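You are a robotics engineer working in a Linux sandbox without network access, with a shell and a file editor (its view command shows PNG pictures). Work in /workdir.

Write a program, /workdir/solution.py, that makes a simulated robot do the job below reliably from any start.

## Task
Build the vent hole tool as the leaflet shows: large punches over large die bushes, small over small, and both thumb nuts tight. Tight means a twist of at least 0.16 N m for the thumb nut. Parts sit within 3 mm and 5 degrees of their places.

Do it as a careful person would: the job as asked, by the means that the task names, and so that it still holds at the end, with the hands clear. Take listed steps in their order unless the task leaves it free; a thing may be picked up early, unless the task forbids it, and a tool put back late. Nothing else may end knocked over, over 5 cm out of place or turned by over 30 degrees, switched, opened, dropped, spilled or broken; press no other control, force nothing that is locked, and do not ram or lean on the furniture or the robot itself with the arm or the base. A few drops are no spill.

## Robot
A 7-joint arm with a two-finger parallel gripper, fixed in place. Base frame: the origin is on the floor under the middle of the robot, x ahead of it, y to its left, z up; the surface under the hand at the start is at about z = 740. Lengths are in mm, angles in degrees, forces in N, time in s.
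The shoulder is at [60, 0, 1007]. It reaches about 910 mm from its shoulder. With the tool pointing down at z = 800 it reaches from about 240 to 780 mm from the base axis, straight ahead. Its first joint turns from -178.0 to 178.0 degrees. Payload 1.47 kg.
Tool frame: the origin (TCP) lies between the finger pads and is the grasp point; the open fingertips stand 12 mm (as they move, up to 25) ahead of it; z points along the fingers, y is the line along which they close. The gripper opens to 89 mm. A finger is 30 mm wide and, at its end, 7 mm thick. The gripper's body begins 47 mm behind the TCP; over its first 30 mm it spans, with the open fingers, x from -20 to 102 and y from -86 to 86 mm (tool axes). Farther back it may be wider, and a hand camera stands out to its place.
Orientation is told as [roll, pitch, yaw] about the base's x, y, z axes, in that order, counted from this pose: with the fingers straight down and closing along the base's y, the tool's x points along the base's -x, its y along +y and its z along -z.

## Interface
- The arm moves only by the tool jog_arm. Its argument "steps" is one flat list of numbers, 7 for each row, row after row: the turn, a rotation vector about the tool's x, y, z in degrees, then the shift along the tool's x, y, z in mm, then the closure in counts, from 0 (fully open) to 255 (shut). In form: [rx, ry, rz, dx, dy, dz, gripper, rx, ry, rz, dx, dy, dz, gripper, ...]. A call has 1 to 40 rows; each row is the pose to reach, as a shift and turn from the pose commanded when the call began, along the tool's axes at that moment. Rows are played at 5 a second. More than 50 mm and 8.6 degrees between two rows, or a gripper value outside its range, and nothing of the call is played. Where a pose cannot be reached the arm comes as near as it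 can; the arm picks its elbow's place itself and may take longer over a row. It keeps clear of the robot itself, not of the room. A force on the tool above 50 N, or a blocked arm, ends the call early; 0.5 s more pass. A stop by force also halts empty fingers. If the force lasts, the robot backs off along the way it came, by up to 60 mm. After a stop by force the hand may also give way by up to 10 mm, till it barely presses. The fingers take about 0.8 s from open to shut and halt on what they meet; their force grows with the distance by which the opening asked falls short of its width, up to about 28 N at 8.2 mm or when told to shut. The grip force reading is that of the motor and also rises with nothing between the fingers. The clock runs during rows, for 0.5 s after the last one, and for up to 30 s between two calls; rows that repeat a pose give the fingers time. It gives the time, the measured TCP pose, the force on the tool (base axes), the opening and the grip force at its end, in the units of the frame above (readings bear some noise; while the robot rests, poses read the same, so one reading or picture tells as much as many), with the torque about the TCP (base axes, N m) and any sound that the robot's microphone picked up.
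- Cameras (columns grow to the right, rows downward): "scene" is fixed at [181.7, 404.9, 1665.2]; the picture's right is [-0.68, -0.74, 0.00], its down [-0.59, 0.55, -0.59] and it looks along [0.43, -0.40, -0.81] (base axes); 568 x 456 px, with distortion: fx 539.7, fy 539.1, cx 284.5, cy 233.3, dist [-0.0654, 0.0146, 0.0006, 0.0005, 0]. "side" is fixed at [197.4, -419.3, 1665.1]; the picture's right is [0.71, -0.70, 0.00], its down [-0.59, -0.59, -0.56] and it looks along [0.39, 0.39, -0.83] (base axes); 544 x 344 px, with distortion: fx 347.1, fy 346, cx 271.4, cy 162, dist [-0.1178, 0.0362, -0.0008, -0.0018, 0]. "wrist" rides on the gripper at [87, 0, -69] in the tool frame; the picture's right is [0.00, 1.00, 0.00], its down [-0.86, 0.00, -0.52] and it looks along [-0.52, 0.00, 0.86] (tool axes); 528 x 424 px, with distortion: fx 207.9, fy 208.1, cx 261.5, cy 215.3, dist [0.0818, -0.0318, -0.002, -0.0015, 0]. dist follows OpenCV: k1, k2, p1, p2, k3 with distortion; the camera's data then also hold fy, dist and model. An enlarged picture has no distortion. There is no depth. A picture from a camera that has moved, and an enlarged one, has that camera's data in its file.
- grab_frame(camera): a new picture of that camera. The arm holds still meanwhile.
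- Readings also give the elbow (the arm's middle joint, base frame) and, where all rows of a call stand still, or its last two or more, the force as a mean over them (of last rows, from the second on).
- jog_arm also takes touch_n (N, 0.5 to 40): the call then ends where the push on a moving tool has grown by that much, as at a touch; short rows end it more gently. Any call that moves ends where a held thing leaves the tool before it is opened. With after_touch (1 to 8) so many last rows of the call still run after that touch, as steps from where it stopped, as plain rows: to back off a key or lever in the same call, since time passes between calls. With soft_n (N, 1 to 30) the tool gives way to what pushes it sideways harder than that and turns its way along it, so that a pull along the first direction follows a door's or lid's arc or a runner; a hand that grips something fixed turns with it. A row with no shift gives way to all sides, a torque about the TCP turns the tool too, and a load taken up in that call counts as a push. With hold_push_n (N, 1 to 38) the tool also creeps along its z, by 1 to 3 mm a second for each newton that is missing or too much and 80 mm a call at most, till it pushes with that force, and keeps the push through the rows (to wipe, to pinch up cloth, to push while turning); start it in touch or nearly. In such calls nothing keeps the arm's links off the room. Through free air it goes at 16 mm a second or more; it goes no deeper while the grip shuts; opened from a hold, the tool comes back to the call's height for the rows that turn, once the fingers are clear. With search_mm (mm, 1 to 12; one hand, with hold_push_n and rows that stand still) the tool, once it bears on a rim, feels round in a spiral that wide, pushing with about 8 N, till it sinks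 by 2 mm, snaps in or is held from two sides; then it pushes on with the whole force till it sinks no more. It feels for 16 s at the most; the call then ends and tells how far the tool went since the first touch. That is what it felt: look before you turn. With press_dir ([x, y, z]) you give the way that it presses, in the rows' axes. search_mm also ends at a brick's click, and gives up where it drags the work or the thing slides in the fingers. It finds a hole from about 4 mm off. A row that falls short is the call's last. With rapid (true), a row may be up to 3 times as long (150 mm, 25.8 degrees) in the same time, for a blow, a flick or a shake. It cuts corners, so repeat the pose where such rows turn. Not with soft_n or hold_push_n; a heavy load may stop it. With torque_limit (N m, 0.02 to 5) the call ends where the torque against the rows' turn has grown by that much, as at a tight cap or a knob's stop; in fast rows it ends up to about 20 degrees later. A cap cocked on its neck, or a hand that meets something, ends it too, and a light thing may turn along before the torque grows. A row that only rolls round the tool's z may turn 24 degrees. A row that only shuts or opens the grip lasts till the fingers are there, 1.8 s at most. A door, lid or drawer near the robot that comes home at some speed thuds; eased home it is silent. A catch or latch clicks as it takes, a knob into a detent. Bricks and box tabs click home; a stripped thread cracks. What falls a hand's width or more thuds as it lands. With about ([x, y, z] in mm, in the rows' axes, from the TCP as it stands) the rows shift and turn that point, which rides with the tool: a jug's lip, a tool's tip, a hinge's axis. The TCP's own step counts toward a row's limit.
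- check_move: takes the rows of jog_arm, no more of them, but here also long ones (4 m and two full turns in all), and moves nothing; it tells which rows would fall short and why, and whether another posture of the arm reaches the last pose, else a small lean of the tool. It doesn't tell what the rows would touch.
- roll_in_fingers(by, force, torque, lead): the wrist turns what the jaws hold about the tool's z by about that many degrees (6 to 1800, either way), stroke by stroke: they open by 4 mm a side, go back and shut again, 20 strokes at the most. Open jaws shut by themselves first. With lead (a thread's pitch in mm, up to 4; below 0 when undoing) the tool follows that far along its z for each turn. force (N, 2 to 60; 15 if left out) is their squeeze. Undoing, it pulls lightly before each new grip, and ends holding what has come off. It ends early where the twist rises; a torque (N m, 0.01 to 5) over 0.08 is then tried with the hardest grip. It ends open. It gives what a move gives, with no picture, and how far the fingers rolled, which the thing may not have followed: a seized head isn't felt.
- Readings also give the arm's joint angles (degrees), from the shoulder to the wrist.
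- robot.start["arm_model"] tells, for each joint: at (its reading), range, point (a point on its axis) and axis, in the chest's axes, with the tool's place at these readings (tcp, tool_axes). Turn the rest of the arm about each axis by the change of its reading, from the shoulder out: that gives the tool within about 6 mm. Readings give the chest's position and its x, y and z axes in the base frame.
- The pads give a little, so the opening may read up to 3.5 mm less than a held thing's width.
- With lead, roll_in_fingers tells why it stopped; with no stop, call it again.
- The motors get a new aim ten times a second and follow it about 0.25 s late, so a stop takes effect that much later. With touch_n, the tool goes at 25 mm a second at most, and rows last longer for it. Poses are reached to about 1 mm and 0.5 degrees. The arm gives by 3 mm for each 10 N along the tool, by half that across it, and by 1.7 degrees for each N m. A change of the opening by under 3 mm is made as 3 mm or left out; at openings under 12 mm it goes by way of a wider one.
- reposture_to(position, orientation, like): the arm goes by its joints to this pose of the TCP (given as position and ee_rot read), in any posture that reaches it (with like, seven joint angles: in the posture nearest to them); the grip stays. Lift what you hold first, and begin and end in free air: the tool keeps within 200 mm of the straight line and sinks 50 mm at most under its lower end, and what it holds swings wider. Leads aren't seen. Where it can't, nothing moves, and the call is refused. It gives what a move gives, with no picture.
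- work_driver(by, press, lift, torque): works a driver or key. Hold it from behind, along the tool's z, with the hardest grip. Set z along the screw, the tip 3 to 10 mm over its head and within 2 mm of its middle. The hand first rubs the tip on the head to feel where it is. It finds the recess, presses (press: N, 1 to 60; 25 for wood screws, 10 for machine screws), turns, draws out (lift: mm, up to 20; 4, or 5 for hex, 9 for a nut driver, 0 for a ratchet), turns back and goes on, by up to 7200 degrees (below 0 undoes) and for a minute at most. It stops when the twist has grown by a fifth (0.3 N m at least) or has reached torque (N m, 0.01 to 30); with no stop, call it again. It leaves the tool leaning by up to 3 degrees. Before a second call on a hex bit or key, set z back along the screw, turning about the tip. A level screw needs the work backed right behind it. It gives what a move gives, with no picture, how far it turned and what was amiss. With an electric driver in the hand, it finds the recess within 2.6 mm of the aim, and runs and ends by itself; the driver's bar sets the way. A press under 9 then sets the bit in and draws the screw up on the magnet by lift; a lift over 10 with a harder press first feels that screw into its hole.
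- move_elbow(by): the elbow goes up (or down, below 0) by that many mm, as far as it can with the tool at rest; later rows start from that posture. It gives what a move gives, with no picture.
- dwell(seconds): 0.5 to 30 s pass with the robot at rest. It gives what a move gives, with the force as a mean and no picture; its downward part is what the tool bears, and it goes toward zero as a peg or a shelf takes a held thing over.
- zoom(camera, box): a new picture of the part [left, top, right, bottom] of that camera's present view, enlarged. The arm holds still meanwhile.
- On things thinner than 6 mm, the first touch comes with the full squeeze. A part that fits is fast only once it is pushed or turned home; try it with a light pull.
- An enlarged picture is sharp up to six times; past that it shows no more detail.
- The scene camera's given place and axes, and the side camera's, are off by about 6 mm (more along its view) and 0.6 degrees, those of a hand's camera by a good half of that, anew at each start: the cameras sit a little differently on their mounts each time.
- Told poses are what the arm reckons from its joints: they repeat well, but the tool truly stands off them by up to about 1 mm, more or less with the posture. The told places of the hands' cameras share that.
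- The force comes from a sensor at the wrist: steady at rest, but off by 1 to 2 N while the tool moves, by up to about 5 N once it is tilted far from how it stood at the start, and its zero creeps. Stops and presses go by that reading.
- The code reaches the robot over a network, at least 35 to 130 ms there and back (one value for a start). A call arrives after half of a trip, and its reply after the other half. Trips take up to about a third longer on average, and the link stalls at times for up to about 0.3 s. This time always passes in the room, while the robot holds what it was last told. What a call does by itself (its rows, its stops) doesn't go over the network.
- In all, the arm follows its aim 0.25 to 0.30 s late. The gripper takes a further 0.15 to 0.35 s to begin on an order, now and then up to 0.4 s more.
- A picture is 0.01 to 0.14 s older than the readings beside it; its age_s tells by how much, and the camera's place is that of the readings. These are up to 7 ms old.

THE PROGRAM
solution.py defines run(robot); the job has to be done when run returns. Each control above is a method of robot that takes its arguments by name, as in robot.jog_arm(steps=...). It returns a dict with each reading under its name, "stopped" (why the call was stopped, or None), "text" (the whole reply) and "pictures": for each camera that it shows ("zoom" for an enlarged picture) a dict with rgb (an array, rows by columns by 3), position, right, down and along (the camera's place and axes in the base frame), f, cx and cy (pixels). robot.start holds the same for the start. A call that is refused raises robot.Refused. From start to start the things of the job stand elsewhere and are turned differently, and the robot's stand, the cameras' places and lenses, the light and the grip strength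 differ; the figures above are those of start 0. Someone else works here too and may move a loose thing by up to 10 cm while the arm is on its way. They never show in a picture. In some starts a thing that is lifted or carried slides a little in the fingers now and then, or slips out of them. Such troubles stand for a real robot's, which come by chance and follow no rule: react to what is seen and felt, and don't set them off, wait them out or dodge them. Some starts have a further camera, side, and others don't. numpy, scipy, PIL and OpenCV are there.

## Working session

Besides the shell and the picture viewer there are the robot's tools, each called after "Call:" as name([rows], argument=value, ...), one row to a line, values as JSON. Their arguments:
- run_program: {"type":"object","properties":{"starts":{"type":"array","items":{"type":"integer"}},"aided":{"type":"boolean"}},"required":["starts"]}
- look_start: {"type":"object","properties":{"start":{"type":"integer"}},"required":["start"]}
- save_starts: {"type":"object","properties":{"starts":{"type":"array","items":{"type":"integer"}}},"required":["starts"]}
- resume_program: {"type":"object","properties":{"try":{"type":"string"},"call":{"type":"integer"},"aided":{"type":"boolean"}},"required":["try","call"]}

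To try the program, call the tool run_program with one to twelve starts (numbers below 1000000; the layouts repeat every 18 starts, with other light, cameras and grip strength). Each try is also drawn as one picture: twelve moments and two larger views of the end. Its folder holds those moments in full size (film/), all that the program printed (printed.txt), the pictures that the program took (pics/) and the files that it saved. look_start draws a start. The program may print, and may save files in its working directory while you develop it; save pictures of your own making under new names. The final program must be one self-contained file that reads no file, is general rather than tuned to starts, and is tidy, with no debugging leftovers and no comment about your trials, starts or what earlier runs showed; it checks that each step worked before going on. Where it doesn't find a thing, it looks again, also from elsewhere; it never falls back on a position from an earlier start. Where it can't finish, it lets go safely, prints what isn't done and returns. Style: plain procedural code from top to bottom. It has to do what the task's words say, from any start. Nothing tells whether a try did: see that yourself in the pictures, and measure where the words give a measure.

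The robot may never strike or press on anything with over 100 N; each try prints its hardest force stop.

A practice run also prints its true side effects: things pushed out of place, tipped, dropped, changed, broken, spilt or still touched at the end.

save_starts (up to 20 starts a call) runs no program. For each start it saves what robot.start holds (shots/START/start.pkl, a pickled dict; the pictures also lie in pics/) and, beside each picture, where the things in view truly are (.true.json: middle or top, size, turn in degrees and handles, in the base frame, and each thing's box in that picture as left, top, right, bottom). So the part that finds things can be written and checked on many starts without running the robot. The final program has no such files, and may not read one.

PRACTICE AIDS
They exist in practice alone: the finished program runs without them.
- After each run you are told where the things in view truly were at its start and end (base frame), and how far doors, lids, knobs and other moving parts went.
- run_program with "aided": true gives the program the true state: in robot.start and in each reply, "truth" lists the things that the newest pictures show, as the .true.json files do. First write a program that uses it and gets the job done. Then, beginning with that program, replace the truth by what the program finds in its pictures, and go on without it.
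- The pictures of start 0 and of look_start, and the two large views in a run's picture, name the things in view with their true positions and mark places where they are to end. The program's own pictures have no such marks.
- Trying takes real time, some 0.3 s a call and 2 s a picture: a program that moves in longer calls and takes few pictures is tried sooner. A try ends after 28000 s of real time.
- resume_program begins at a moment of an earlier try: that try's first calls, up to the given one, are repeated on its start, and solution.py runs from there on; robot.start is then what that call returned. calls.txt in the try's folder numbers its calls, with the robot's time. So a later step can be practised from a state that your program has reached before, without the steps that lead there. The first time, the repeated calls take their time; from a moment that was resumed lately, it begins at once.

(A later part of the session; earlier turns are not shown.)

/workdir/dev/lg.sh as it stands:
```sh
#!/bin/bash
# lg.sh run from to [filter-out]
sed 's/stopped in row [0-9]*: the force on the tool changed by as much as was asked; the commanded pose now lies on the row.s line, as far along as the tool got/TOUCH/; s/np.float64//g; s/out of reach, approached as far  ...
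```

```bash
cd /workdir; W=200 dev/lg.sh 035_start85 280 480 | head -90
```

```text
 283.3 anyhow 60 ['large spring sleeve 599.0,-121.7,743.4 y93.0 P18 s0.46']
 299.9  look large spring sleeve 599.0,-121.7,743.4 y93.0 P18 s0.46 -> brass spacer 599.7,-128.4,740.0 y-109.5 s0.82 ['large spring sleeve 599.0,-122.9,734.6 y-81.3 P39 s0.36']
 318.2 anyhow 60 []
 328.5  upright [-54.9, 55.6, 54.1, 62.1, -35.4, 74.9, -51.9] [-102.1, 10.4, 136.1, 150.5, -36.6, 5.3, 27.9]
 336.4   came [38.3, -8.4, 2.0, 152.6, 1.6, 3.0, -1.4]
 344.1 anyhow 60 []
 360.6 anyhow 60 []
 360.6 STEP 4 brass spacer try 3 call 204
 369.0  look brass spacer 638.6,-52.0,740.0 y0.0 s0.94 -> brass spacer 638.2,-52.2,740.0 y0.0 s0.92 ['large spring sleeve 639.1,-52.5,740.0 y0.0 s0.78']
 372.8  grasp room 6.0 cost 0.0 turn 0 tilt 0 slide 0 z 6.0 True
 372.8  hover [0.3  0.17 0.  ] yaw 0.0 s0.83
 377.2  taken gap 22.0 force 28.1 err [ 0.39 -0.11 -0.28]
 377.2    in hand [-0.14] s0.91
 381.8  held [0.02] s0.77 [ 0.02 -0.28] s0.77 gap 22.0 force 27.6
 383.6   lined up [0.37 0.25 3.  ] yaw -98 12.0 j3 -2
 388.8   down 0 [ 0.27  0.05 -0.4 ] [-0.3, -0.2, 0.3]
 393.6  seated None [0.08 0.06 0.  ] s0.93
 393.6 STEP 5 brass spacer try 1 call 222
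 395.6  look brass spacer 600.0,-128.5,740.0 y0.0 s0.91 -> brass spacer 599.6,-128.3,740.0 y0.0 s0.92 ['large spring sleeve 600.4,-128.7,740.0 y0.0 s0.76']
 395.6  no grasp
 403.1  look brass spacer 414.8,-342.9,740.0 y0.0 s0.86 -> large spring sleeve 417.8,-342.7,740.0 y0.0 s0.96 ['brass spacer 417.1,-342.0,740.0 y0.0 s0.84']
 405.7  look brass spacer 599.7,-128.4,740.0 y-109.5 s0.82 -> brass spacer 599.6,-128.5,740.0 y-109.5 s0.92 ['large spring sleeve 600.4,-129.0,740.0 y-109.5 s0.78']
 405.7  no grasp
 411.4  look brass spacer 599.6,-128.5,740.0 y-109.5 s0.92 -> brass spacer 599.5,-128.5,740.0 y-109.5 s0.92 ['large spring sleeve 600.3,-129.0,740.0 y-109.5 s0.75']
 417.4  look small spring sleeve 559.4,-196.0,740.0 y0.0 s0.92 -> small spring sleeve 559.4,-196.0,740.0 y0.0 s0.96 []
 420.4  grasp room 6.0 cost 0.0 turn 0 tilt 0 slide 0 z 8.0 True
 420.4  hover [0.07 0.15 0.  ] yaw 0.0 s0.78
 424.7  taken gap 15.5 force 27.8 err [ 0.34 -0.47 -0.21]
 424.7    in hand [-0.11] s0.82
 428.2  held [0.01] s0.82 [ 0.02 -0.14] s0.82 gap 15.5 force 27.7
 431.9  set down small spring sleeve 495.2,-293.6,740.0 y146.0 s0.00 [ 0.76 -0.09  0.1 ] tilt 0
 435.6 STEP 5 brass spacer try 2 call 247
 438.4  look brass spacer 599.6,-128.3,740.0 y0.0 s0.92 -> brass spacer 599.5,-128.6,740.0 y0.0 s0.93 ['large spring sleeve 600.2,-129.0,740.0 y0.0 s0.76']
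 438.4  no grasp
 443.9  look brass spacer 599.5,-128.5,740.0 y-109.5 s0.92 -> brass spacer 599.5,-128.5,740.0 y-109.5 s0.93 ['large spring sleeve 600.3,-129.0,740.0 y-109.5 s0.76']
 443.9  no grasp
 449.5  look brass spacer 599.5,-128.5,740.0 y-109.5 s0.93 -> brass spacer 599.5,-128.5,740.0 y-109.5 s0.92 ['large spring sleeve 600.3,-129.0,740.0 y-109.5 s0.76']
 456.0  look small punch 492.2,-141.0,740.0 y0.0 s0.78 -> small punch 492.2,-140.7,740.0 y0.0 s0.96 ['large punch 489.8,-142.6,740.0 y0.0 s0.32']
 458.9  grasp room 6.0 cost 0.0 turn 0 tilt 0 slide 0 z 32.5 True
 458.9  hover [-0.18 -0.14  0.  ] yaw 0.0 s0.77
 463.2  taken gap 13.6 force 28.3 err [0.51 0.18 0.57]
 463.2    in hand [-0.06] s0.57
 465.9  held [0.04] s0.58 [0.07 0.25] s0.60 gap 13.6 force 27.8
 469.4  set down small punch 459.4,-129.8,740.0 y162.0 s0.00 [ 0.3  -0.26 -0.1 ] tilt 0
 473.5 STEP 5 brass spacer try 3 call 271
 476.1  look brass spacer 599.5,-128.6,740.0 y0.0 s0.93 -> brass spacer 599.5,-128.4,740.0 y0.0 s0.92 ['large spring sleeve 600.2,-128.9,740.0 y0.0 s0.72']
 476.1  no grasp
```

View /workdir/runs/035_start85/film.png

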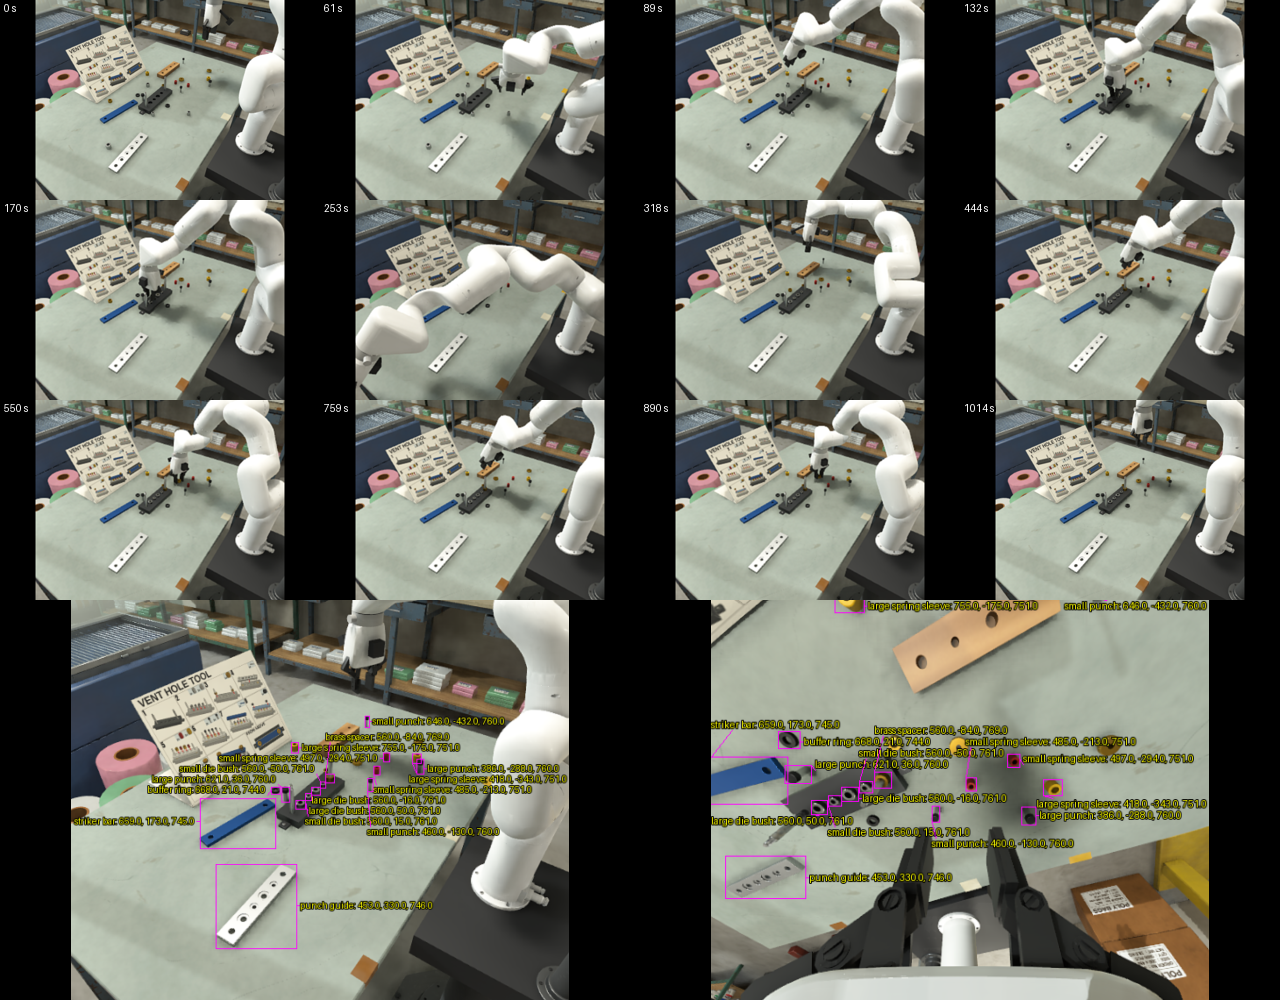

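```bash
cd /workdir; cat src/50_world.py
```

```text
# ---------------------------------------------------------------- learning the table

def survey(robot):
    """Pictures of the whole table from a row of places high above it, other ones each time."""
    arm["tag"] = "survey"  #DBG
    shift = (0.0, 7.0, -7.0, 3.0, -11.0)[world["surveys"] % 5]
    world["surveys"], world["in_vain"] = world["surveys"] + 1, world["in_vain"] + 1
    angles = np.array([-40.0, -20.0, 0.0, 20.0, 40.0, 58.0]) + shift
    views = []
    for angle in angles if bearing(arm["aim"][0]) < 10 else angles[::-1]:
        travel(robot, polar(570.0 - 3.0 * abs(shift), angle, 1065.0), angle, 21.0)
        if arm["grip"] > 0:
            set_gap(robot, FULL_GAP)
        for reach, side in ((470.0, 0.0), (790.0, -120.0), (790.0, 120.0)):
            views.append(take_view(robot, polar(reach, angle, TABLE) + side * heading(angle + 90), 2.1))
    return views


def calibrate(robot, base, far_views):
    """Measures how the camera sits on the hand from several looks at the base, and with it the base's place.

    The survey's pictures, taken far apart, tell a turn of the camera from a turn of the base.
    """
    arm["tag"] = "calib"  #DBG
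    middle = top_of(base) + 20 * UP
    out = bearing(middle)
    along = out + (base["yaw"] - out) % 180.0
    views = []
    for yaw, tilt, distance in ((along - 180, 0, None), (along - 180, 27, 300), (out, 31, 340), (out, 5, 260),
                                (along, 27, 300), (along, 0, None)):
        p = pose_to_view(middle, yaw, tilt, distance) if distance else at_height(middle, 900.0)
        if reachable(p, yaw, tilt):
            travel(robot, p, yaw, tilt)
            views.append(take_view(robot, middle + (0 if distance else 25) * heading(yaw), 2.3 if distance else 1.9))
    refine(views, base, (14.0, 6.0, 2.5), calibrate=True)
    ends = [top_of(base) + x * heading(along) for x in (-50.0, 50.0)]
    views += [view for view in far_views if any(views_of([view], end) for end in ends)]
    refine(views, base, (6.0, 3.0, 1.5, 1.5, 0.8, 0.5), calibrate=True)
    dbg("base", brief(base), arm["mount"])  #DBG
    base["z"] = TABLE
    return base["support"] > 0.45


def view_from_above(robot, thing, tilt_wanted=25.0, turn_wanted=0.0):
    """An enlarged picture of a thing from a quarter of a metre away."""
    target, out = top_of(thing), bearing(spot(thing))
    solids = solids_near(target, all_things())
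    ways = [(tilt, turn) for tilt in np.arange(9.0, 58.0, 8.0) for turn in np.arange(-90.0, 91.0, 22.5)]
    ways.sort(key=lambda way: abs(way[0] - tilt_wanted) + 0.1 * abs(way[1] - turn_wanted))
    for tilt, turn in ways:
        yaw = out + turn
        p = pose_to_view(target, yaw, tilt, 250.0)
        if reachable(p, yaw, tilt) and clearance(hand_points(89), p, tool_axes(yaw, tilt), solids, 20.0) >= 20.0:
            travel(robot, p, yaw, tilt)
            break
    return take_view(robot, target, 2.0 if thing["kind"] not in ROUND else 4.5 if is_lying(thing) else 6.0)


def with_true_side(views, thing):
    """A nut or the guide, the way up that the pictures show: a nut has a collar below, the guide counterbores above."""
    kind, (origin, axes) = thing["kind"], pose_of(thing)
    if kind == "thumb nut" and not thing["pitch"] and not is_stray(thing):
        collar = ring(0.0, ROUND[kind]["shank"], ROUND[kind]["h"])
        dbg(" collar %.2f" % support(views, lambda eye: collar, origin, axes))  #DBG
        return dict(thing, pitch=180.0 * (support(views, lambda eye: collar, origin, axes) > 0.25))
    if kind == "punch guide" and world["falls"]:
        rims = joined([ring(x, r, OBLONG[kind]["h"] * (axes[2, 2] > 0)) for x, r, _ in POCKETS])
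        dbg(" counterbores %.2f" % support(views, lambda eye: rims, origin, axes))  #DBG
        if (support(views, lambda eye: rims, origin, axes) > 0.15) != (axes[2, 2] > 0):
            over = part_about(kind, middle_of(thing), axes * [1.0, -1.0, -1.0])
            return dict(over, support=max(thing["support"], support(views, outline_of(kind), *pose_of(over))))
    return thing


def flat_or_propped(views, bar):
    """A bar fitted flat on the table, either end first, or else higher up, if it plainly lies on another part."""
    fits = [refine(views, dict(bar, yaw=bar["yaw"] + turn), (8.0, 3.0, 1.5, 0.8, 0.5)) for turn in (0.0, 180.0)]
    flat = max(fits, key=lambda fit: fit["support"])
    propped = refine_freely(views, refine_freely(views, flat, (3.0, 1.5)), (1.5, 0.8, 0.5))
    higher = middle_of(propped)[2] > middle_of(flat)[2] + 3.0
    return propped if higher and propped["support"] > flat["support"] + 0.08 else flat


def look_closely(robot, thing):
    """Looks at a loose part from above and fits its kind and place. False if it isn't there."""
    arm["tag"] = "look " + thing["kind"]  #DBG
    kind, views = thing["kind"], [view_from_above(robot, thing, 31.0 if is_lying(thing) else 25.0)]
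    alike = [kind] if kind in BARS else [other for other in ROUND if ROUND[other]["colour"] == ROUND[kind]["colour"]]
    if kind in BARS and not is_stray(thing):
        thing.update(flat_or_propped(views, thing))
    if is_stray(thing):
        views += [view_from_above(robot, thing, 9.0, turn) for turn in (-67.5, 67.5)]
        fits = [settle(views, part_about(other, middle_of(thing), pose_of(thing)[1])) for other in alike]
        rivals = [fit for fit in fits if colour_of(views, fit)]
    elif kind in BARS:
        rivals = [thing]
    elif is_lying(thing):
        region = region_about(spot(thing), 40.0, 0.5)
        rivals = [rival for other in alike for rival in find_lying(views, other, region, world["fixed"], 3)
                  if np.linalg.norm(spot(rival) - spot(thing)) < 20.0]
    elif thing["pitch"] and kind != "thumb nut":
        rivals = [refine(views, dict(thing), (12.0, 1.5, 0.8, 0.5))]
    else:
        rivals = [refine(views, dict(thing, kind=other, pitch=0.0), (12.0, 1.5, 0.8, 0.5)) for other in alike]
    if not rivals:
        dbg(" look", brief(thing), "-> nothing")  #DBG
        return False
    expected = {other: 0.25 + 0.1 * is_short(other) for other in alike} | thing["kinds"]
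    best = with_true_side(views, max(rivals, key=lambda rival: rival["support"] + expected[rival["kind"]]))
    dbg(" look", brief(thing), "->", brief(best), [brief(t) for t in sorted(rivals, key=lambda t: -t["support"])[1:2]])  #DBG
    thing.update(best, kinds={best["kind"]: best["support"]})
    return thing["support"] > 0.48 and (not is_stray(thing) or has_room(thing, things_but(thing)))


def is_seated(robot, seat, turns=(None, -45.0, 45.0)):
    """Looks at a seat from where the hand is and, if that leaves doubt, from farther off."""
    arm["tag"] = "seated " + seat["kind"]  #DBG
    for turn in turns:
        if turn is None:
            view = view_of_part(robot, seat["kind"], *pose_of(seat))
        else:
            view = view_from_above(robot, seat, 9.0, turn)
        seen = refine([view], dict(seat), (6.0, 1.0, 0.5))
        dbg(" seated", turn, spot(seen) - spot(seat), "s%.2f" % seen["support"])  #DBG
        if seen["support"] > 0.35 and np.linalg.norm(spot(seen) - spot(seat)) < 2.0:
            return True
    return False


def is_short(kind):
    """Whether a part of this kind has yet to be found beyond doubt."""
    found = world["fixed"] + world["built"] + [thing for thing in world["loose"] if thing["support"] > SURE]
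    return sum(thing["kind"] == kind for thing in found) < (2 if kind in ROUND else 1)


def empty_seats():
    return [seat for seat in world["seats"] if seat not in world["built"]]


def note_found(thing):
    """Notes a part among the loose ones, unless it has dropped right onto a seat of its own."""
    seats = [seat for seat in empty_seats() if seat["kind"] == thing["kind"] != "thumb nut"
             and not thing["pitch"] and np.linalg.norm(spot(seat) - spot(thing)) < 2.2]
    world["built" if seats else "loose"].append(seats[0] if seats else thing)


def count_near(places, thing):
    return sum(np.linalg.norm(spot(thing) - place) < 10.0 for place in places)


def seek_on_table(robot, kind, views, doubtful):
    """Looks closely at the likeliest places of a part that isn't plainly standing on the table, until it is found."""
    places = [dict(thing) for thing in doubtful if kind in thing["kinds"]]
    places += find_lying(views, kind, whole_table(1.5), all_things(), 12)

    def promise(thing):
        far = min([np.linalg.norm((spot(thing) - place)[:2]) for place in world["falls"]] or [0.0])
        return thing["support"] + 0.1 * (not thing["pitch"]) - 0.15 * count_near(world["empty"], thing) - 0.0004 * far

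    dbg("seek", kind, [brief(t)[len(t["kind"]):] for t in sorted(places, key=promise)[::-1][:4]])  #DBG
    for thing in sorted(places, key=promise)[::-1][:5]:
        if is_short(kind) and distance_from(all_things(), spot(thing) + 2 * UP) > 3.0:
            if look_closely(robot, thing):
                note_found(thing)
            else:
                world["empty"].append(spot(thing))


def places_to_search():
    """Where a missing part may be: where one fell last, on the work, or on one of the other large things."""
    places = world["falls"][-1:]
    for thing in all_things():
        if thing["kind"] in OBLONG and all(np.linalg.norm((spot(thing) - place)[:2]) > 30.0 for place in places):
            places.append(spot(thing))
    return places


def seek_on_things(robot, kinds):
    """Looks from three sides at the larger things, for missing parts that rest on or against them."""
    for centre in places_to_search():
        if any(map(is_short, kinds)):
            arm["tag"] = "near"  #DBG
            area = new_thing("base", *centre[:2], z=TABLE + 80.0 * (kinds == BARS))
            views = [view_from_above(robot, area, *way) for way in ((33.0, 0.0), (9.0, -67.5), (9.0, 67.5))]
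            for kind in filter(is_short, kinds):
                for thing in find_anyhow(views, kind, centre, all_things())[:2]:
                    if is_short(kind) and look_closely(robot, thing):
                        note_found(thing)


def check_work(robot):
    """After a fall, sleeves may have been knocked off the work, and a bar may have dropped into place."""
    for seat in world["seats"]:
        exposed = seat in world["built"] and distance_from(world["built"], top_of(seat) + 3.0 * UP) >= 0
        if "sleeve" in seat["kind"] and exposed and not is_seated(robot, seat, (-45.0, 45.0)):
            world["built"].remove(seat)
        if seat["kind"] in BARS and is_short(seat["kind"]) and is_seated(robot, seat, (-45.0, 45.0)):
            world["built"].append(seat)


def take_stock(robot, views):
    """Finds the rack, the leaflet and the loose parts in a survey's pictures, and looks for those that it misses."""
    world["fixed"], world["loose"] = [world["base"]], []
    for kind in ("rack", *BARS):
        thing = is_short(kind) and find_oblong(views, kind, whole_table(3.0), all_things())
        world["loose" if kind in BARS else "fixed"] += [thing] if thing else []
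    world["leaflet"] = world["leaflet"] or find_leaflet(views, all_things())
    world["fixed"] += [world["leaflet"]] if world["leaflet"] else []
    world["loose"] = [bar for bar in world["loose"] if bar["support"] > 0.6 or look_closely(robot, bar)]
    if world["falls"]:
        check_work(robot)
    seek_on_things(robot, BARS)
    standing = find_standing(views, all_things())
    world["loose"] += [thing for thing in standing if thing["support"] > SURE]
    doubtful = [thing for thing in standing if thing["support"] <= SURE]
    for kind in filter(is_short, ROUND):
        seek_on_table(robot, kind, views, doubtful)
    seek_on_things(robot, ROUND)
    world["loose"] += [thing for thing in doubtful if distance_from(all_things(), spot(thing) + 2 * UP) > 8.0]
    world["known"] = not any([tip_over(robot, views, kind) for kind in filter(is_short, BARS)])
    dbg("stock", [brief(t) for t in world["fixed"] + world["loose"]])  #DBG


def learn_table(robot):
    """Finds the base, measures the camera's mount on it and takes stock. False if the base isn't found."""
    for _ in range(3):
        views = survey(robot)
        base = find_oblong(views, "base", whole_table(3.0))
        if base:
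            world["fixed"] = [thing for thing in (base, find_leaflet(views, [base])) if thing]
            if calibrate(robot, base, views):
                world["base"], world["hue"] = base, table_hue(views, base)
                take_stock(robot, views)
                return True
            arm["mount"] = np.zeros(6)
    return False


def brief(t): return "%s %.1f,%.1f,%.1f y%.1f%s s%.2f" % (t["kind"], t["x"], t["y"], t["z"], t["yaw"], " P%.0f" % t["pitch"] + (" R%.0f" % t["roll"] if t["roll"] else "") if t["pitch"] else "", t["support"])  #DBG
```

```bash
cd /workdir; cat src/70_pick.py
```

```text
# ---------------------------------------------------------------- picking up and setting down

def pose_with_tips_at(point, yaw, tilt, slide, gap):
    """The tool pose that puts the fingertips' edge, slide mm from its middle, at a point."""
    return point - tool_axes(yaw, tilt) @ [slide, 0.0, tip_ahead(gap)], yaw, tilt


def lowest_edge(tilt, slide):
    """The least height of that place on the edge, with the fingers' lower corners clear of the table."""
    return 1.7 + (PAD_HALF + np.sign(tilt) * slide) * abs(np.sin(np.radians(tilt)))


def standing_grasps(thing):
    """Ways to take a thing: (cost, fit for assembly, the edge's place, yaw, tilt, slide)."""
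    kind, foot, out = thing["kind"], spot(thing), bearing(spot(thing))
    height, grip = height_of(thing), heights_of(kind)[2]
    for turn in np.arange(-157.5, 158.0, 7.5):
        for slide in (0.0,) if kind == "thumb nut" else (0.0, -3.0, 3.0, -6.0, 6.0):
            yield 0.4 * abs(slide) + 0.006 * abs(turn), True, foot + grip * UP, out + turn, 0.0, slide
        for tilt in (0.0, 12.0, 24.0, 34.0, 42.0, 50.0) if abs(turn) < 100 else (0.0,):
            for slide in (-13.0, -9.0, -5.0, 0.0, 5.0, 9.0):
                for overlap in {min(most, height - lowest_edge(tilt, slide)) for most in (14.0, 9.0, 5.0)}:
                    off_middle = abs(slide + 0.5 * overlap * np.sin(np.radians(tilt)))
                    if overlap > 4.2 and off_middle < 12.0:
                        cost = 6.0 + 0.06 * tilt + 0.15 * off_middle + 0.4 * max(10.0 - overlap, 0) + 0.006 * abs(turn)
                        yield cost, False, foot + (height - overlap) * UP, out + turn, tilt, slide


def bar_grasps(thing):
    """Across a bar near its middle: upright for assembly, or leaning to get at it at all."""
    kind, along = thing["kind"], pose_of(thing)[1][:, 0]
    under = middle_of(thing) - OBLONG[kind]["h"] / 2 * UP
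    for yaw in (thing["yaw"], thing["yaw"] + 180.0):
        for shift in () if thing["pitch"] else (0.0, -6.0, 6.0):
            yield 0.2 * abs(shift), True, under + heights_of(kind)[2] * UP + shift * along, yaw, 0.0, 0.0
        for tilt in (0.0, 10.0, 20.0, 30.0, 40.0, 48.0, -10.0, -20.0):
            slide = -np.sign(tilt) * min(0.6 * abs(tilt), 13.0)
            for shift in (0.0, -8.0, 8.0, -16.0, 16.0, -28.0, 28.0)[:7 if is_stray(thing) else 5]:
                for higher in (0.0, 3.0) if is_stray(thing) else (0.0,):
                    yield (6.0 + 0.1 * abs(tilt) + 0.3 * abs(shift) + higher, False,
                           under + (lowest_edge(tilt, slide) + higher) * UP + shift * along, yaw, tilt, slide)


def overturning_grasps(bar):
    """With the fingers leaning so far that the wrist can stand an upturned bar on end, and then lay it top up."""
    if stands_on_end(bar):
        corner = middle_of(bar) - (OBLONG[bar["kind"]]["h"] / 2 - 1.7) * heading(bar["yaw"]) + 2.5 * UP
        return [(0.0, False, corner, bar["yaw"] + 180.0, 55.0, PAD_HALF)]
    return [(0.0, False, spot(bar) + 1.7 * UP + 2.5 * heading(yaw), yaw, 55.0, -PAD_HALF)
            for yaw in (bar["yaw"], bar["yaw"] + 180.0)]


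def righting_grasps(thing):
    """With the fingers leaning so far that the wrist can stand a lying part up, or lay an upturned one on its side."""
    kind, middle = thing["kind"], spot(thing)
    r, h, neck = ROUND[kind]["r"], ROUND[kind]["h"], neck_of(kind)
    if not is_lying(thing):
        for turn in np.arange(-157.5, 158.0, 7.5):
            yield 0.006 * abs(turn), False, middle + 1.7 * UP, bearing(middle) + turn, 55.0, -PAD_HALF
        return
    for top in (thing["yaw"],) if neck else (thing["yaw"], thing["yaw"] + 180.0):
        for tilt, yaw in ((55.0, top + 180.0), (-34.0, top)):
            along = h / 2 - (10.0 if neck else 8.0) + (r - 1.7) / np.tan(np.radians(abs(tilt)))
            corner = middle + along * heading(top) + 1.7 * UP
            yield 1.0 * (tilt < 0), False, corner, yaw, tilt, -np.sign(tilt) * PAD_HALF


def shifting_grasps(thing):
    """Any hold on the widest piece of a part that isn't upright, best across it, to move it to a better place."""
    kind = thing["kind"]
    head = middle_of(thing) + neck_of(kind) / 2 * pose_of(thing)[1][:, 2]
    for turn in np.arange(0.0, 360.0, 22.5):
        yaw = thing["yaw"] + turn
        end_on = turn % 180.0 == 90.0
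        spare = span_of(thing, yaw) - min(width_of(sizes_of(thing)[0]), ROUND[kind]["h"] if end_on else np.inf)
        centre = head if spare < 3.0 and not end_on else middle_of(thing)
        for tilt, slide in ((0, 0), (0, -8), (0, 8), (0, -13), (0, 13), (15, -10), (-15, 10), (30, -14), (45, -15)):
            for z in {max(centre[2] - deep, TABLE + lowest_edge(tilt, slide)) for deep in (9.0, 6.0, 3.0, 1.0)}:
                yield (6.0 + 0.05 * abs(tilt) + 0.1 * abs(slide) + 0.3 * spare + 0.3 * max(z - centre[2] + 7.0, 0.0),
                       False, at_height(centre, z), yaw, tilt, slide)


def grasps_of(thing):
    toppled = thing["pitch"] and not is_stray(thing)
    if thing["kind"] in BARS:
        return [*(() if stands_on_end(thing) else bar_grasps(thing)), *(overturning_grasps(thing) if toppled else ())]
    plain = shifting_grasps(thing) if thing["pitch"] else standing_grasps(thing)
    return [*plain, *(righting_grasps(thing) if toppled else ())]


def span_of(thing, yaw):
    """How wide a thing is between fingers that come with this yaw."""
    kind, along = sizes_of(thing)[0], abs(pose_of(thing)[1][:, 2] @ heading(yaw + 90.0))
    return round(SHAPES[kind]["h"] * along + width_of(kind) * np.sqrt(max(1.0 - along ** 2, 0.0)))


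def hover_height(thing, pose):
    p, yaw, tilt = pose
    lowest = (p + hand_points(span_of(thing, yaw)) @ tool_axes(yaw, tilt).T)[:, 2].min()
    return max(top_of(thing)[2] + 12.0 - lowest, 20.0)


def in_sight(thing, pose):
    """Whether the camera sees a part from above this grasp."""
    p, yaw, tilt = pose
    eye = p + hover_height(thing, pose) * UP + tool_axes(yaw, tilt) @ MOUNT_AT
    line = np.linspace(eye, top_of(thing), 40)[:-4]
    return thing["kind"] in BARS or thing["pitch"] > 0 or distance_from(things_but(thing), line).min() > 5.0


def plan_grasp(thing, others, least=-np.inf):
    """The best grasp that the arm reaches and the other things leave room for: (pose, fit for assembly), or None.

    A grasp scores the room around the hand, up to 6 mm, less its cost; it has to score more than least.
    """
    solids, best = solids_near(spot(thing), others), None
    for cost, final, point, yaw, tilt, slide in sorted(grasps_of(thing), key=lambda option: option[0]):
        if 6.0 - cost <= least:
            break
        pose = pose_with_tips_at(point, yaw, tilt, slide, span_of(thing, yaw))
        if reachable(*pose) and reachable(pose[0] + 40 * UP, yaw, tilt):
            room = clearance(grip_points(span_of(thing, yaw)), pose[0], tool_axes(yaw, tilt), solids, 6.0)
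            if room > 1.5 and room - cost > least:
                score = room - cost - 2.5 * (not in_sight(thing, pose))
                if score > least:
                    best, least = (pose, final and not is_stray(thing)), score
                    arm["why"] = "room %.1f cost %.1f turn %.0f tilt %.0f slide %.0f z %.1f %s" % (room, cost, wrap(yaw - bearing(pose[0])), tilt, slide, point[2] - TABLE, final)  #DBG
    return best


def holding():
    return arm["held"] is not None and not arm["lost"] and arm["reply"]["finger_gap"] > 4.0


def held_pose():
    """Origin and axes of the held part in the base frame."""
    p, axes = told_pose()
    return p + axes @ arm["held"][1], axes @ arm["held"][2]


def held_end_on():
    return abs(arm["held"][2][1, 2]) > 0.7


def held_span():
    return ROUND[arm["held"][0]]["h"] if held_end_on() else width_of(arm["held"][0])


def view_of_part(robot, kind, origin, axes):
    """An enlarged picture of a part that lies in or just under the hand."""
    if kind in ROUND:
        return take_view(robot, origin + ROUND[kind]["h"] / 2 * axes[:, 2], 4.0)
    return take_view(robot, origin + 55.0 * heading(aimed_pose()[1]), 1.7)


def fit_held(view, reaches, free, pitched=0.0):
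    """The held part's place in the fingers as a picture shows it, how well that is borne out and how far it moved.

    The pads let it shift along the table (0), sink (1) or pitch (2); free names which of these to allow.
    """
    kind, origin, axes = arm["held"]
    p, tool = view["tool"]
    level = tool.T @ heading(yaw_and_tilt(tool)[0])
    pivot = np.array([0.0, 0.0, 20.0])

    def in_hand(values):
        along, up, pitch = np.eye(3)[free].T @ values
        turn = turned_by([0.0, pitch, 0.0])
        return pivot + turn @ (origin - pivot) + along * level + up * tool[2], turn @ axes

    def place(values):
        moved, turned = in_hand(values)
        return p + tool @ moved, tool @ turned

    values = fit_edges([view], outline_of(kind), place, np.array([0.0, 0.0, pitched])[free], reaches)
    return (kind, *in_hand(values)), support([view], outline_of(kind), *place(values)), values


def note_grip(thing):
    """The place in the fingers of a part that they have just shut on, and so centred."""
    at, axes = told_pose()
    kind, (origin, turned) = thing["kind"], pose_of(thing)
    half = solids_of(thing)[0][2][2]
    middle, (along, _, axis) = axes.T @ (origin + half * turned[:, 2] - at) * [1.0, 0.0, 1.0], turned.T @ axes
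    if kind in BARS:
        along, axis = along * [1.0, 0.0, 1.0], axis * [1.0, 0.0, 1.0]
    elif abs(axis[1]) > 0.7:
        along, axis = np.array([1.0, 0.0, 0.0]), axis * [0.0, 1.0, 0.0]
    else:
        axis = axis * [1.0, 0.0, 1.0] * (1.0 if neck_of(kind) or axis[2] < 0 else -1.0)
        along = np.cross([0.0, 1.0, 0.0], axis)
    lean = np.column_stack([along, np.cross(axis, along), axis])
    lean /= np.linalg.norm(lean, axis=0)
    arm["held"], arm["lost"] = (kind, middle - half * lean[:, 2], lean), False


def note_fall():
    """A part has left the fingers or isn't on its seat, so the table and the work have to be looked over."""
    dbg(" FALL", told_pose()[0])  #DBG
    world["falls"].append(told_pose()[0])
    arm["held"], world["known"] = None, False


def take_hold(robot, thing, pose):
    """Shuts the fingers on a part. False if it isn't where it was."""
    p, yaw, tilt = pose
    kind, span, above = thing["kind"], span_of(thing, yaw), hover_height(thing, pose)
    set_gap(robot, span + SPARE)
    if travel(robot, p + above * UP, yaw, tilt):
        return False
    dbg(" grasp", arm["why"])  #DBG
    if in_sight(thing, pose) and not thing["pitch"]:
        arm["tag"] = "hover " + kind  #DBG
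        seen = refine([view_of_part(robot, kind, *pose_of(thing))], dict(thing), (6.0, 1.0, 0.5))
        offset = spot(seen) - spot(thing)
        dbg(" hover", offset, "yaw %.1f s%.2f" % (seen["yaw"] - thing["yaw"], seen["support"]))  #DBG
        if seen["support"] < 0.28 or np.linalg.norm(offset) > 3.0:
            return False
        thing.update(x=thing["x"] + 0.6 * offset[0], y=thing["y"] + 0.6 * offset[1])
        p = p + 0.6 * offset
    if move(robot, p + 5.0 * UP, yaw, tilt, 4.5, touch_n=4.0) or lower_to(robot, p[2], 2.5, touch_n=4.0):
        dbg(" touched on the way down", told_pose()[0] - p, arm["reply"]["ft_force"])  #DBG
        if told_pose()[0][2] > p[2] + 2.0:
            rise_by(robot, above)
            return False
    note_grip(thing)
    set_gap(robot, 0.0 if held_end_on() else ROUND.get(kind, {}).get("grip", 0.0))
    gap = arm["reply"]["finger_gap"] + 0.5
    if not held_end_on():
        kind = thing["kind"] = min(sizes_of(thing), key=lambda size: abs(width_of(size) - gap))
    least = width_of(kind) if kind in BARS or span == width_of(kind) else min(width_of(kind), ROUND[kind]["h"])
    if not least - 3.7 < gap < span + 2.3:
        dbg(" missed, gap", arm["reply"]["finger_gap"])  #DBG
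        let_go(robot, above)
        return False
    note_grip(thing)
    dbg(" taken gap %.1f force %.1f" % (arm["reply"]["finger_gap"], arm["reply"]["gripper_force"]), "err", told_pose()[0] - p)  #DBG
    if not thing["pitch"]:
        arm["tag"] = "taken " + kind  #DBG
        held, borne_out, _ = fit_held(view_of_part(robot, kind, *held_pose()), (1.5, 0.8, 0.4), [0])
        dbg("   in hand", _, "s%.2f" % borne_out)  #DBG
        if borne_out > 0.3:
            arm["held"] = held
    world["loose"] = [other for other in world["loose"] if other is not thing]
    return True


def let_go(robot, rise):
    set_gap(robot, max(held_span(), arm["reply"]["finger_gap"]) + SPARE)
    hold_still(robot, 1)
    arm["held"] = None
    rise_by(robot, rise, 12.0)


def view_of_held(robot):
    arm["tag"] = "held " + arm["held"][0]  #DBG
    return view_of_part(robot, arm["held"][0], *held_pose())


def has_slid(view):
    """Whether a picture shows that the held part has slid or swung in the fingers; if so, notes where to."""
    kind, reaches = arm["held"][0], (8.0, 2.0, 1.0, 0.5, 0.4)
    sunk, pitched = fit_held(view, reaches, [1]), fit_held(view, reaches, [1, 2])
    best = pitched if pitched[1] > sunk[1] + 0.1 else sunk
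    dbg(" held", sunk[2], "s%.2f" % sunk[1], pitched[2], "s%.2f gap %.1f force %.1f" % (pitched[1], arm["reply"]["finger_gap"], arm["reply"]["gripper_force"]))  #DBG
    if best[1] < 0.35 and kind in ROUND:
        swings = [fit_held(view, reaches, [1, 2], angle) for angle in np.arange(-48.0, 49.0, 12.0)]
        swung = max(swings, key=lambda fit: fit[1])
        dbg(" swung", swung[2], "s%.2f" % swung[1])  #DBG
        best = swung if swung[1] > best[1] + 0.15 else best
    now, borne_out, values = best
    if kind == "buffer ring" and 0.0 <= borne_out < 0.15:
        arm["lost"] = True
    if borne_out > 0.3 and np.abs(values).max() > 1.0:
        dbg(" SLID", values)  #DBG
        arm["held"] = now
        return True
    return False


def standing_tilt():
    """The tilt of the hand at which the held part is upright."""
    axes = arm["held"][2]
    return np.degrees(np.arctan2(axes[0, 2], -axes[2, 2]))


def pose_to_stand(foot, yaw):
    """The tool pose in which the held part stands upright with its foot at a point."""
    return foot - tool_axes(yaw, standing_tilt()) @ arm["held"][1], yaw, standing_tilt()


def pose_to_put(place, yaw):
    """The tool pose that stands the held part at a place or, if the wrist can't tilt so far, lays it there.

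    Also gives the thing as it will then rest.
    """
    kind, origin, axes = arm["held"]
    tilt = standing_tilt()
    if held_end_on():
        thing, tilt = new_thing(kind, *place[:2], yaw - 90.0 * axes[1, 2], lying_pitch(kind)), 0.0
    elif -39.0 < tilt < 63.0:
        thing = new_thing(kind, *place[:2], yaw + 180.0 * (axes[0, 0] < 0))
    else:
        pitch = lying_pitch(kind) if -39.0 < tilt - np.sign(tilt) * lying_pitch(kind) < 63.0 else 180.0
        thing, tilt = new_thing(kind, *place[:2], yaw + 180.0 * (tilt < 0), pitch), tilt - np.sign(tilt) * pitch
    p = pose_of(thing)[0] - tool_axes(yaw, tilt) @ origin
    lowest = (p + hand_points(held_span()) @ tool_axes(yaw, tilt).T)[:, 2].min()
    return (p + max(TABLE - lowest, 0.0) * UP, yaw, tilt), thing


def free_place():
    """A new, clear piece of table from which the held part is easily taken again: (place, yaw of the hand)."""
    kind = arm["held"][0]
    seen = cv2.convexHull(np.float32(world["on_table"]))
    places = np.array([polar(r, angle, TABLE) for r in range(330, 661, 15) for angle in range(-60, 70, 2)])
    places = places[[cv2.pointPolygonTest(seen, (float(x), float(y)), True) > -20.0 for x, y, _ in places]]
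    away = np.linalg.norm((places - held_pose()[0])[:, :2], axis=1)
    length = np.linspace(-95.0, 95.0, 9) if kind in BARS else np.zeros(1)
    options = []
    for turn in (0.0, 30.0, -30.0, 60.0, -60.0, 90.0, -90.0, 135.0, -135.0):
        yaws = np.array([bearing(place) + turn for place in places])
        line = places[:, None] + length[:, None] * np.array([heading(yaw) for yaw in yaws])[:, None]
        room = distance_from(all_things(), line + 3 * UP).min(1) - width_of(kind) / 2
        options += zip(np.minimum(room, 45.0) - 0.03 * away - 20.0 * (away < 30.0) - 0.02 * abs(turn), places, yaws)
    options.sort(key=lambda option: -option[0])
    points = np.vstack([hand_points(held_span() + SPARE), held_points()])
    for wanted, count in ((8.0, 600), (2.0, len(options))):
        for _, place, yaw in options[:count]:
            (p, _, tilt), thing = pose_to_put(place, yaw)
            if (reachable(p, yaw, tilt) and reachable(p + height_of(thing) * UP, yaw, tilt)
                    and clearance(points, p, tool_axes(yaw, tilt), solids_near(p, all_things())) > wanted
                    and (wanted < 8.0 or plan_grasp(thing, all_things(), 3.0))):
                return place, yaw
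    return options[0][1:]


def lower_onto(robot, place, yaw):
    """Takes the held part to a place on the table. Returns it as it rests there, or None if it hasn't arrived."""
    for _ in range(3):
        (p, yaw, tilt), thing = pose_to_put(place, yaw)
        if travel(robot, p + 25.0 * UP, yaw, tilt) or not holding():
            return None
        if not has_slid(view_of_held(robot)):
            break
    stop = lower_to(robot, p[2] + 8.0, 6.0, touch_n=4.0) or lower_to(robot, p[2] - 12.0, 1.5, touch_n=3.0)
    dbg(" set down", brief(thing), told_pose()[0] - p, "tilt %.0f" % tilt)  #DBG
    return thing if holding() and stop != "out of reach" else None


def put_down_here(robot):
    """Lowers whatever is held until it touches something and lets go, for want of a better place."""
    if holding():
        lower_to(robot, TABLE, 4.0, touch_n=3.0)
    if arm["held"]:
        let_go(robot, 35.0)
    note_fall()


def set_down(robot):
    """Puts the held part on the table, lets go and notes it among the loose things."""
    thing = None
    for _ in range(3):
        if holding() and not thing:
            thing = lower_onto(robot, *free_place())
    if thing:
        let_go(robot, max(hover_height(thing, aimed_pose()), 35.0))
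        world["loose"].append(dict(thing, support=1.0, kinds={thing["kind"]: 0.4}))
    else:
        put_down_here(robot)


def drag_closer(robot, bar):
    """Hooks the open fingertips behind a bar that lies too far off to be gripped, and draws it in."""
    gap = 55.0
    out = bar["yaw"] + 90.0 + 180.0 * (heading(bar["yaw"] + 90.0) @ heading(bearing(spot(bar))) < 0)
    hand, solids = hand_points(gap), solids_near(spot(bar), things_but(bar), 400.0)
    half = solids_of(bar)[0][2]
    body = box_points(-half, half, 7.0) + half[2] * UP
    options = []
    for tilt in (20.0, 28.0, 36.0, 44.0, 52.0):
        behind = half[1] + 8.0 * np.tan(np.radians(tilt))
        for shift in (0.0, -15.0, 15.0, -30.0, 30.0, -45.0, 45.0, -60.0, 60.0):
            corner = spot(bar) + (behind + 5.0) * heading(out) + shift * heading(bar["yaw"]) + 2.5 * UP
            p = pose_with_tips_at(corner, out, tilt, -PAD_HALF, gap)[0]
            for veer in (0.0, -15.0, 15.0) if reachable(p, out, tilt) and reachable(p + 30 * UP, out, tilt) else ():
                way, far = -heading(out + veer), 0.0
                while (radius(spot(bar) + far * way) > 685.0 and far < (200.0 if abs(shift) < 35.0 else 80.0)
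                       and clearance(hand, p + far * way, tool_axes(out, tilt), solids) > 3.0
                       and clearance(body, spot(bar) + (far + 5.0) * way, yawed(bar["yaw"]), solids) > 5.0):
                    far += 5.0
                gain = radius(spot(bar)) - radius(spot(bar) + far * way)
                options.append((gain - 0.2 * tilt - 0.5 * abs(shift) - abs(veer), far, tilt, p, way))
    _, far, tilt, p, way = max(options, key=lambda option: option[0], default=(0, 0, 0, 0, 0))
    dbg(" drag", far, tilt, way)  #DBG
    if far < 15.0 or set_gap(robot, gap) or travel(robot, p + 30.0 * UP, out, tilt):
        return False
    if not lower_to(robot, p[2], 3.0, touch_n=4.0):
        move(robot, p + (far + 5.0) * way, out, tilt, 5.0, touch_n=15.0)
        moved = spot(bar) + max((told_pose()[0] - p) @ way - 5.0, 0.0) * way
        bar.update(x=moved[0], y=moved[1])
        move(robot, aimed_pose()[0] - 3.0 * way, out, tilt)
    rise_by(robot, 30.0)
    return True


def slide_away(robot, thing, angles=np.arange(0.0, 360.0, 15.0)):
    """Presses the shut fingertips lightly on a part that they can't get around, and slides it toward open space."""
    kind, others, axes = thing["kind"], things_but(thing), pose_of(thing)[1]
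    hand, solids = hand_points(0), solids_near(spot(thing), others)
    if kind in ROUND:
        top = at_height(middle_of(thing) + neck_of(kind) / 2 * axes[:, 2], top_of(thing)[2])
        core = middle_of(thing)[None]
    else:
        top = middle_of(thing) + OBLONG[kind]["h"] / 2 * UP
        core = middle_of(thing) + np.outer(np.linspace(-95.0, 95.0, 9), axes[:, 0])
    ways = [heading(angle) for angle in angles]
    gains = [np.mean([min(distance_from(others, core + far * way).min(), 30.0) for far in (4.0, 10.0, 20.0, 32.0)])
             - 0.1 * max(radius(top + 32.0 * way), 700.0) for way in ways]
    leans = ((0.0, 0.0), (0.0, -9.0), (0.0, 9.0), (20.0, -PAD_HALF), (-20.0, PAD_HALF), (45.0, -PAD_HALF))
    options = []
    for gain, way in sorted(zip(gains, ways), key=lambda pair: -pair[0])[:5]:
        for yaw, (tilt, slide) in product(np.arange(0.0, 360.0, 15.0), leans):
            p, tool = pose_with_tips_at(top, yaw, tilt, slide, 0.0)[0], tool_axes(yaw, tilt)
            if reachable(p, yaw, tilt) and reachable(p + 30.0 * UP, yaw, tilt):
                room = min(clearance(hand, p + far * way - 2.0 * UP, tool, solids, 6.0) for far in (0.0, 16.0, 32.0))
                options += [(gain + room - 0.2 * abs(slide), p, yaw, tilt, way)] * int(room > 1.0)
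    if options:
        _, p, yaw, tilt, way = max(options, key=lambda option: option[0])
        dbg(" slide", brief(thing), p, yaw, tilt, way)  #DBG
        set_gap(robot, 0.0)
        if not travel(robot, p + 20.0 * UP, yaw, tilt) and lower_to(robot, p[2] - 6.0, 2.0, touch_n=3.0):
            rise_by(robot, -4.5 if kind in BARS else -1.5)
            dbg("  pressed", told_pose()[0] - p, arm["reply"]["ft_force"])  #DBG
            move(robot, aimed_pose()[0] + 32.0 * way, yaw, tilt, 4.0, touch_n=14.0)
            dbg("  slid", told_pose()[0] - p, arm["reply"]["ft_force"])  #DBG
        rise_by(robot, 25.0, 8.0)


def tip_over(robot, views, kind):
    """Lays a bar flat that has fallen onto its long edge. False if the pictures show none."""
    bar = find_oblong(views, kind + " on edge", whole_table(2.0), all_things())
    if bar:
        world["loose"].append(bar)
        slide_away(robot, bar, (bar["yaw"] - 90.0, bar["yaw"] + 90.0))
    return bool(bar)
```

```bash
cd /workdir; cat runs/035_start93/printed.txt; grep -n "STEP\|FALL\|INJ\|inject" runs/035_start93/dbg.txt | cut -c1-120 | tail -50
```

```text
Not done: small punch, large punch, striker bar, buffer ring, buffer ring, thumb nut, thumb nut
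mem 342 built 13 surveys 9 t 1640.2
9:  39.8 STEP 0 small die bush try 1 call 37
20:  83.2 STEP 1 large die bush try 1 call 55
31: 108.1 STEP 2 small die bush try 1 call 73
39: 131.7 STEP 2 small die bush try 2 call 91
50: 158.1 STEP 3 large die bush try 1 call 110
54: 166.2 STEP 3 large die bush try 2 call 116
59: 183.4 STEP 3 large die bush try 3 call 141
70: 224.3 STEP 4 brass spacer try 1 call 159
80: 253.8 STEP 5 brass spacer try 1 call 178
88: 274.9 STEP 5 brass spacer try 2 call 195
94: 289.5 INJECT brass spacer 0/12 [598.1 255.5 833.1]
95: 289.5  FALL [598.1 255.5 833.1]
96: 289.5 STEP 5 brass spacer try 3 call 208
101: 306.5 STEP 5 brass spacer try 4 call 234
111: 345.7 STEP 6 punch guide try 1 call 252
122: 377.4 STEP 7 small spring sleeve try 1 call 270
132: 405.7 STEP 8 large spring sleeve try 1 call 288
157: 468.0 STEP 8 large spring sleeve try 2 call 336
162: 491.8 STEP 8 large spring sleeve try 3 call 364
190: 563.1 STEP 9 small spring sleeve try 1 call 416
201: 591.2 STEP 10 large spring sleeve try 1 call 436
211: 617.2 STEP 11 small punch try 1 call 455
217: 636.0 INJECT small punch 18/27 [558.7 -50.2 931.3]
218: 636.0  FALL [558.7 -50.2 931.3]
219: 636.0 STEP 11 small punch try 2 call 467
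241: 817.5 STEP 11 small punch try 3 call 542
257: 874.2 STEP 12 large punch try 1 call 569
267: 900.7 STEP 13 small punch try 1 call 587
269: 906.0 STEP 13 small punch try 2 call 590
287:1075.7 STEP 13 small punch try 3 call 656
307:1254.8 STEP 13 small punch try 4 call 724
325:1434.7 STEP 13 small punch try 5 call 789
327:1453.1 STEP 13 small punch try 6 call 791
```

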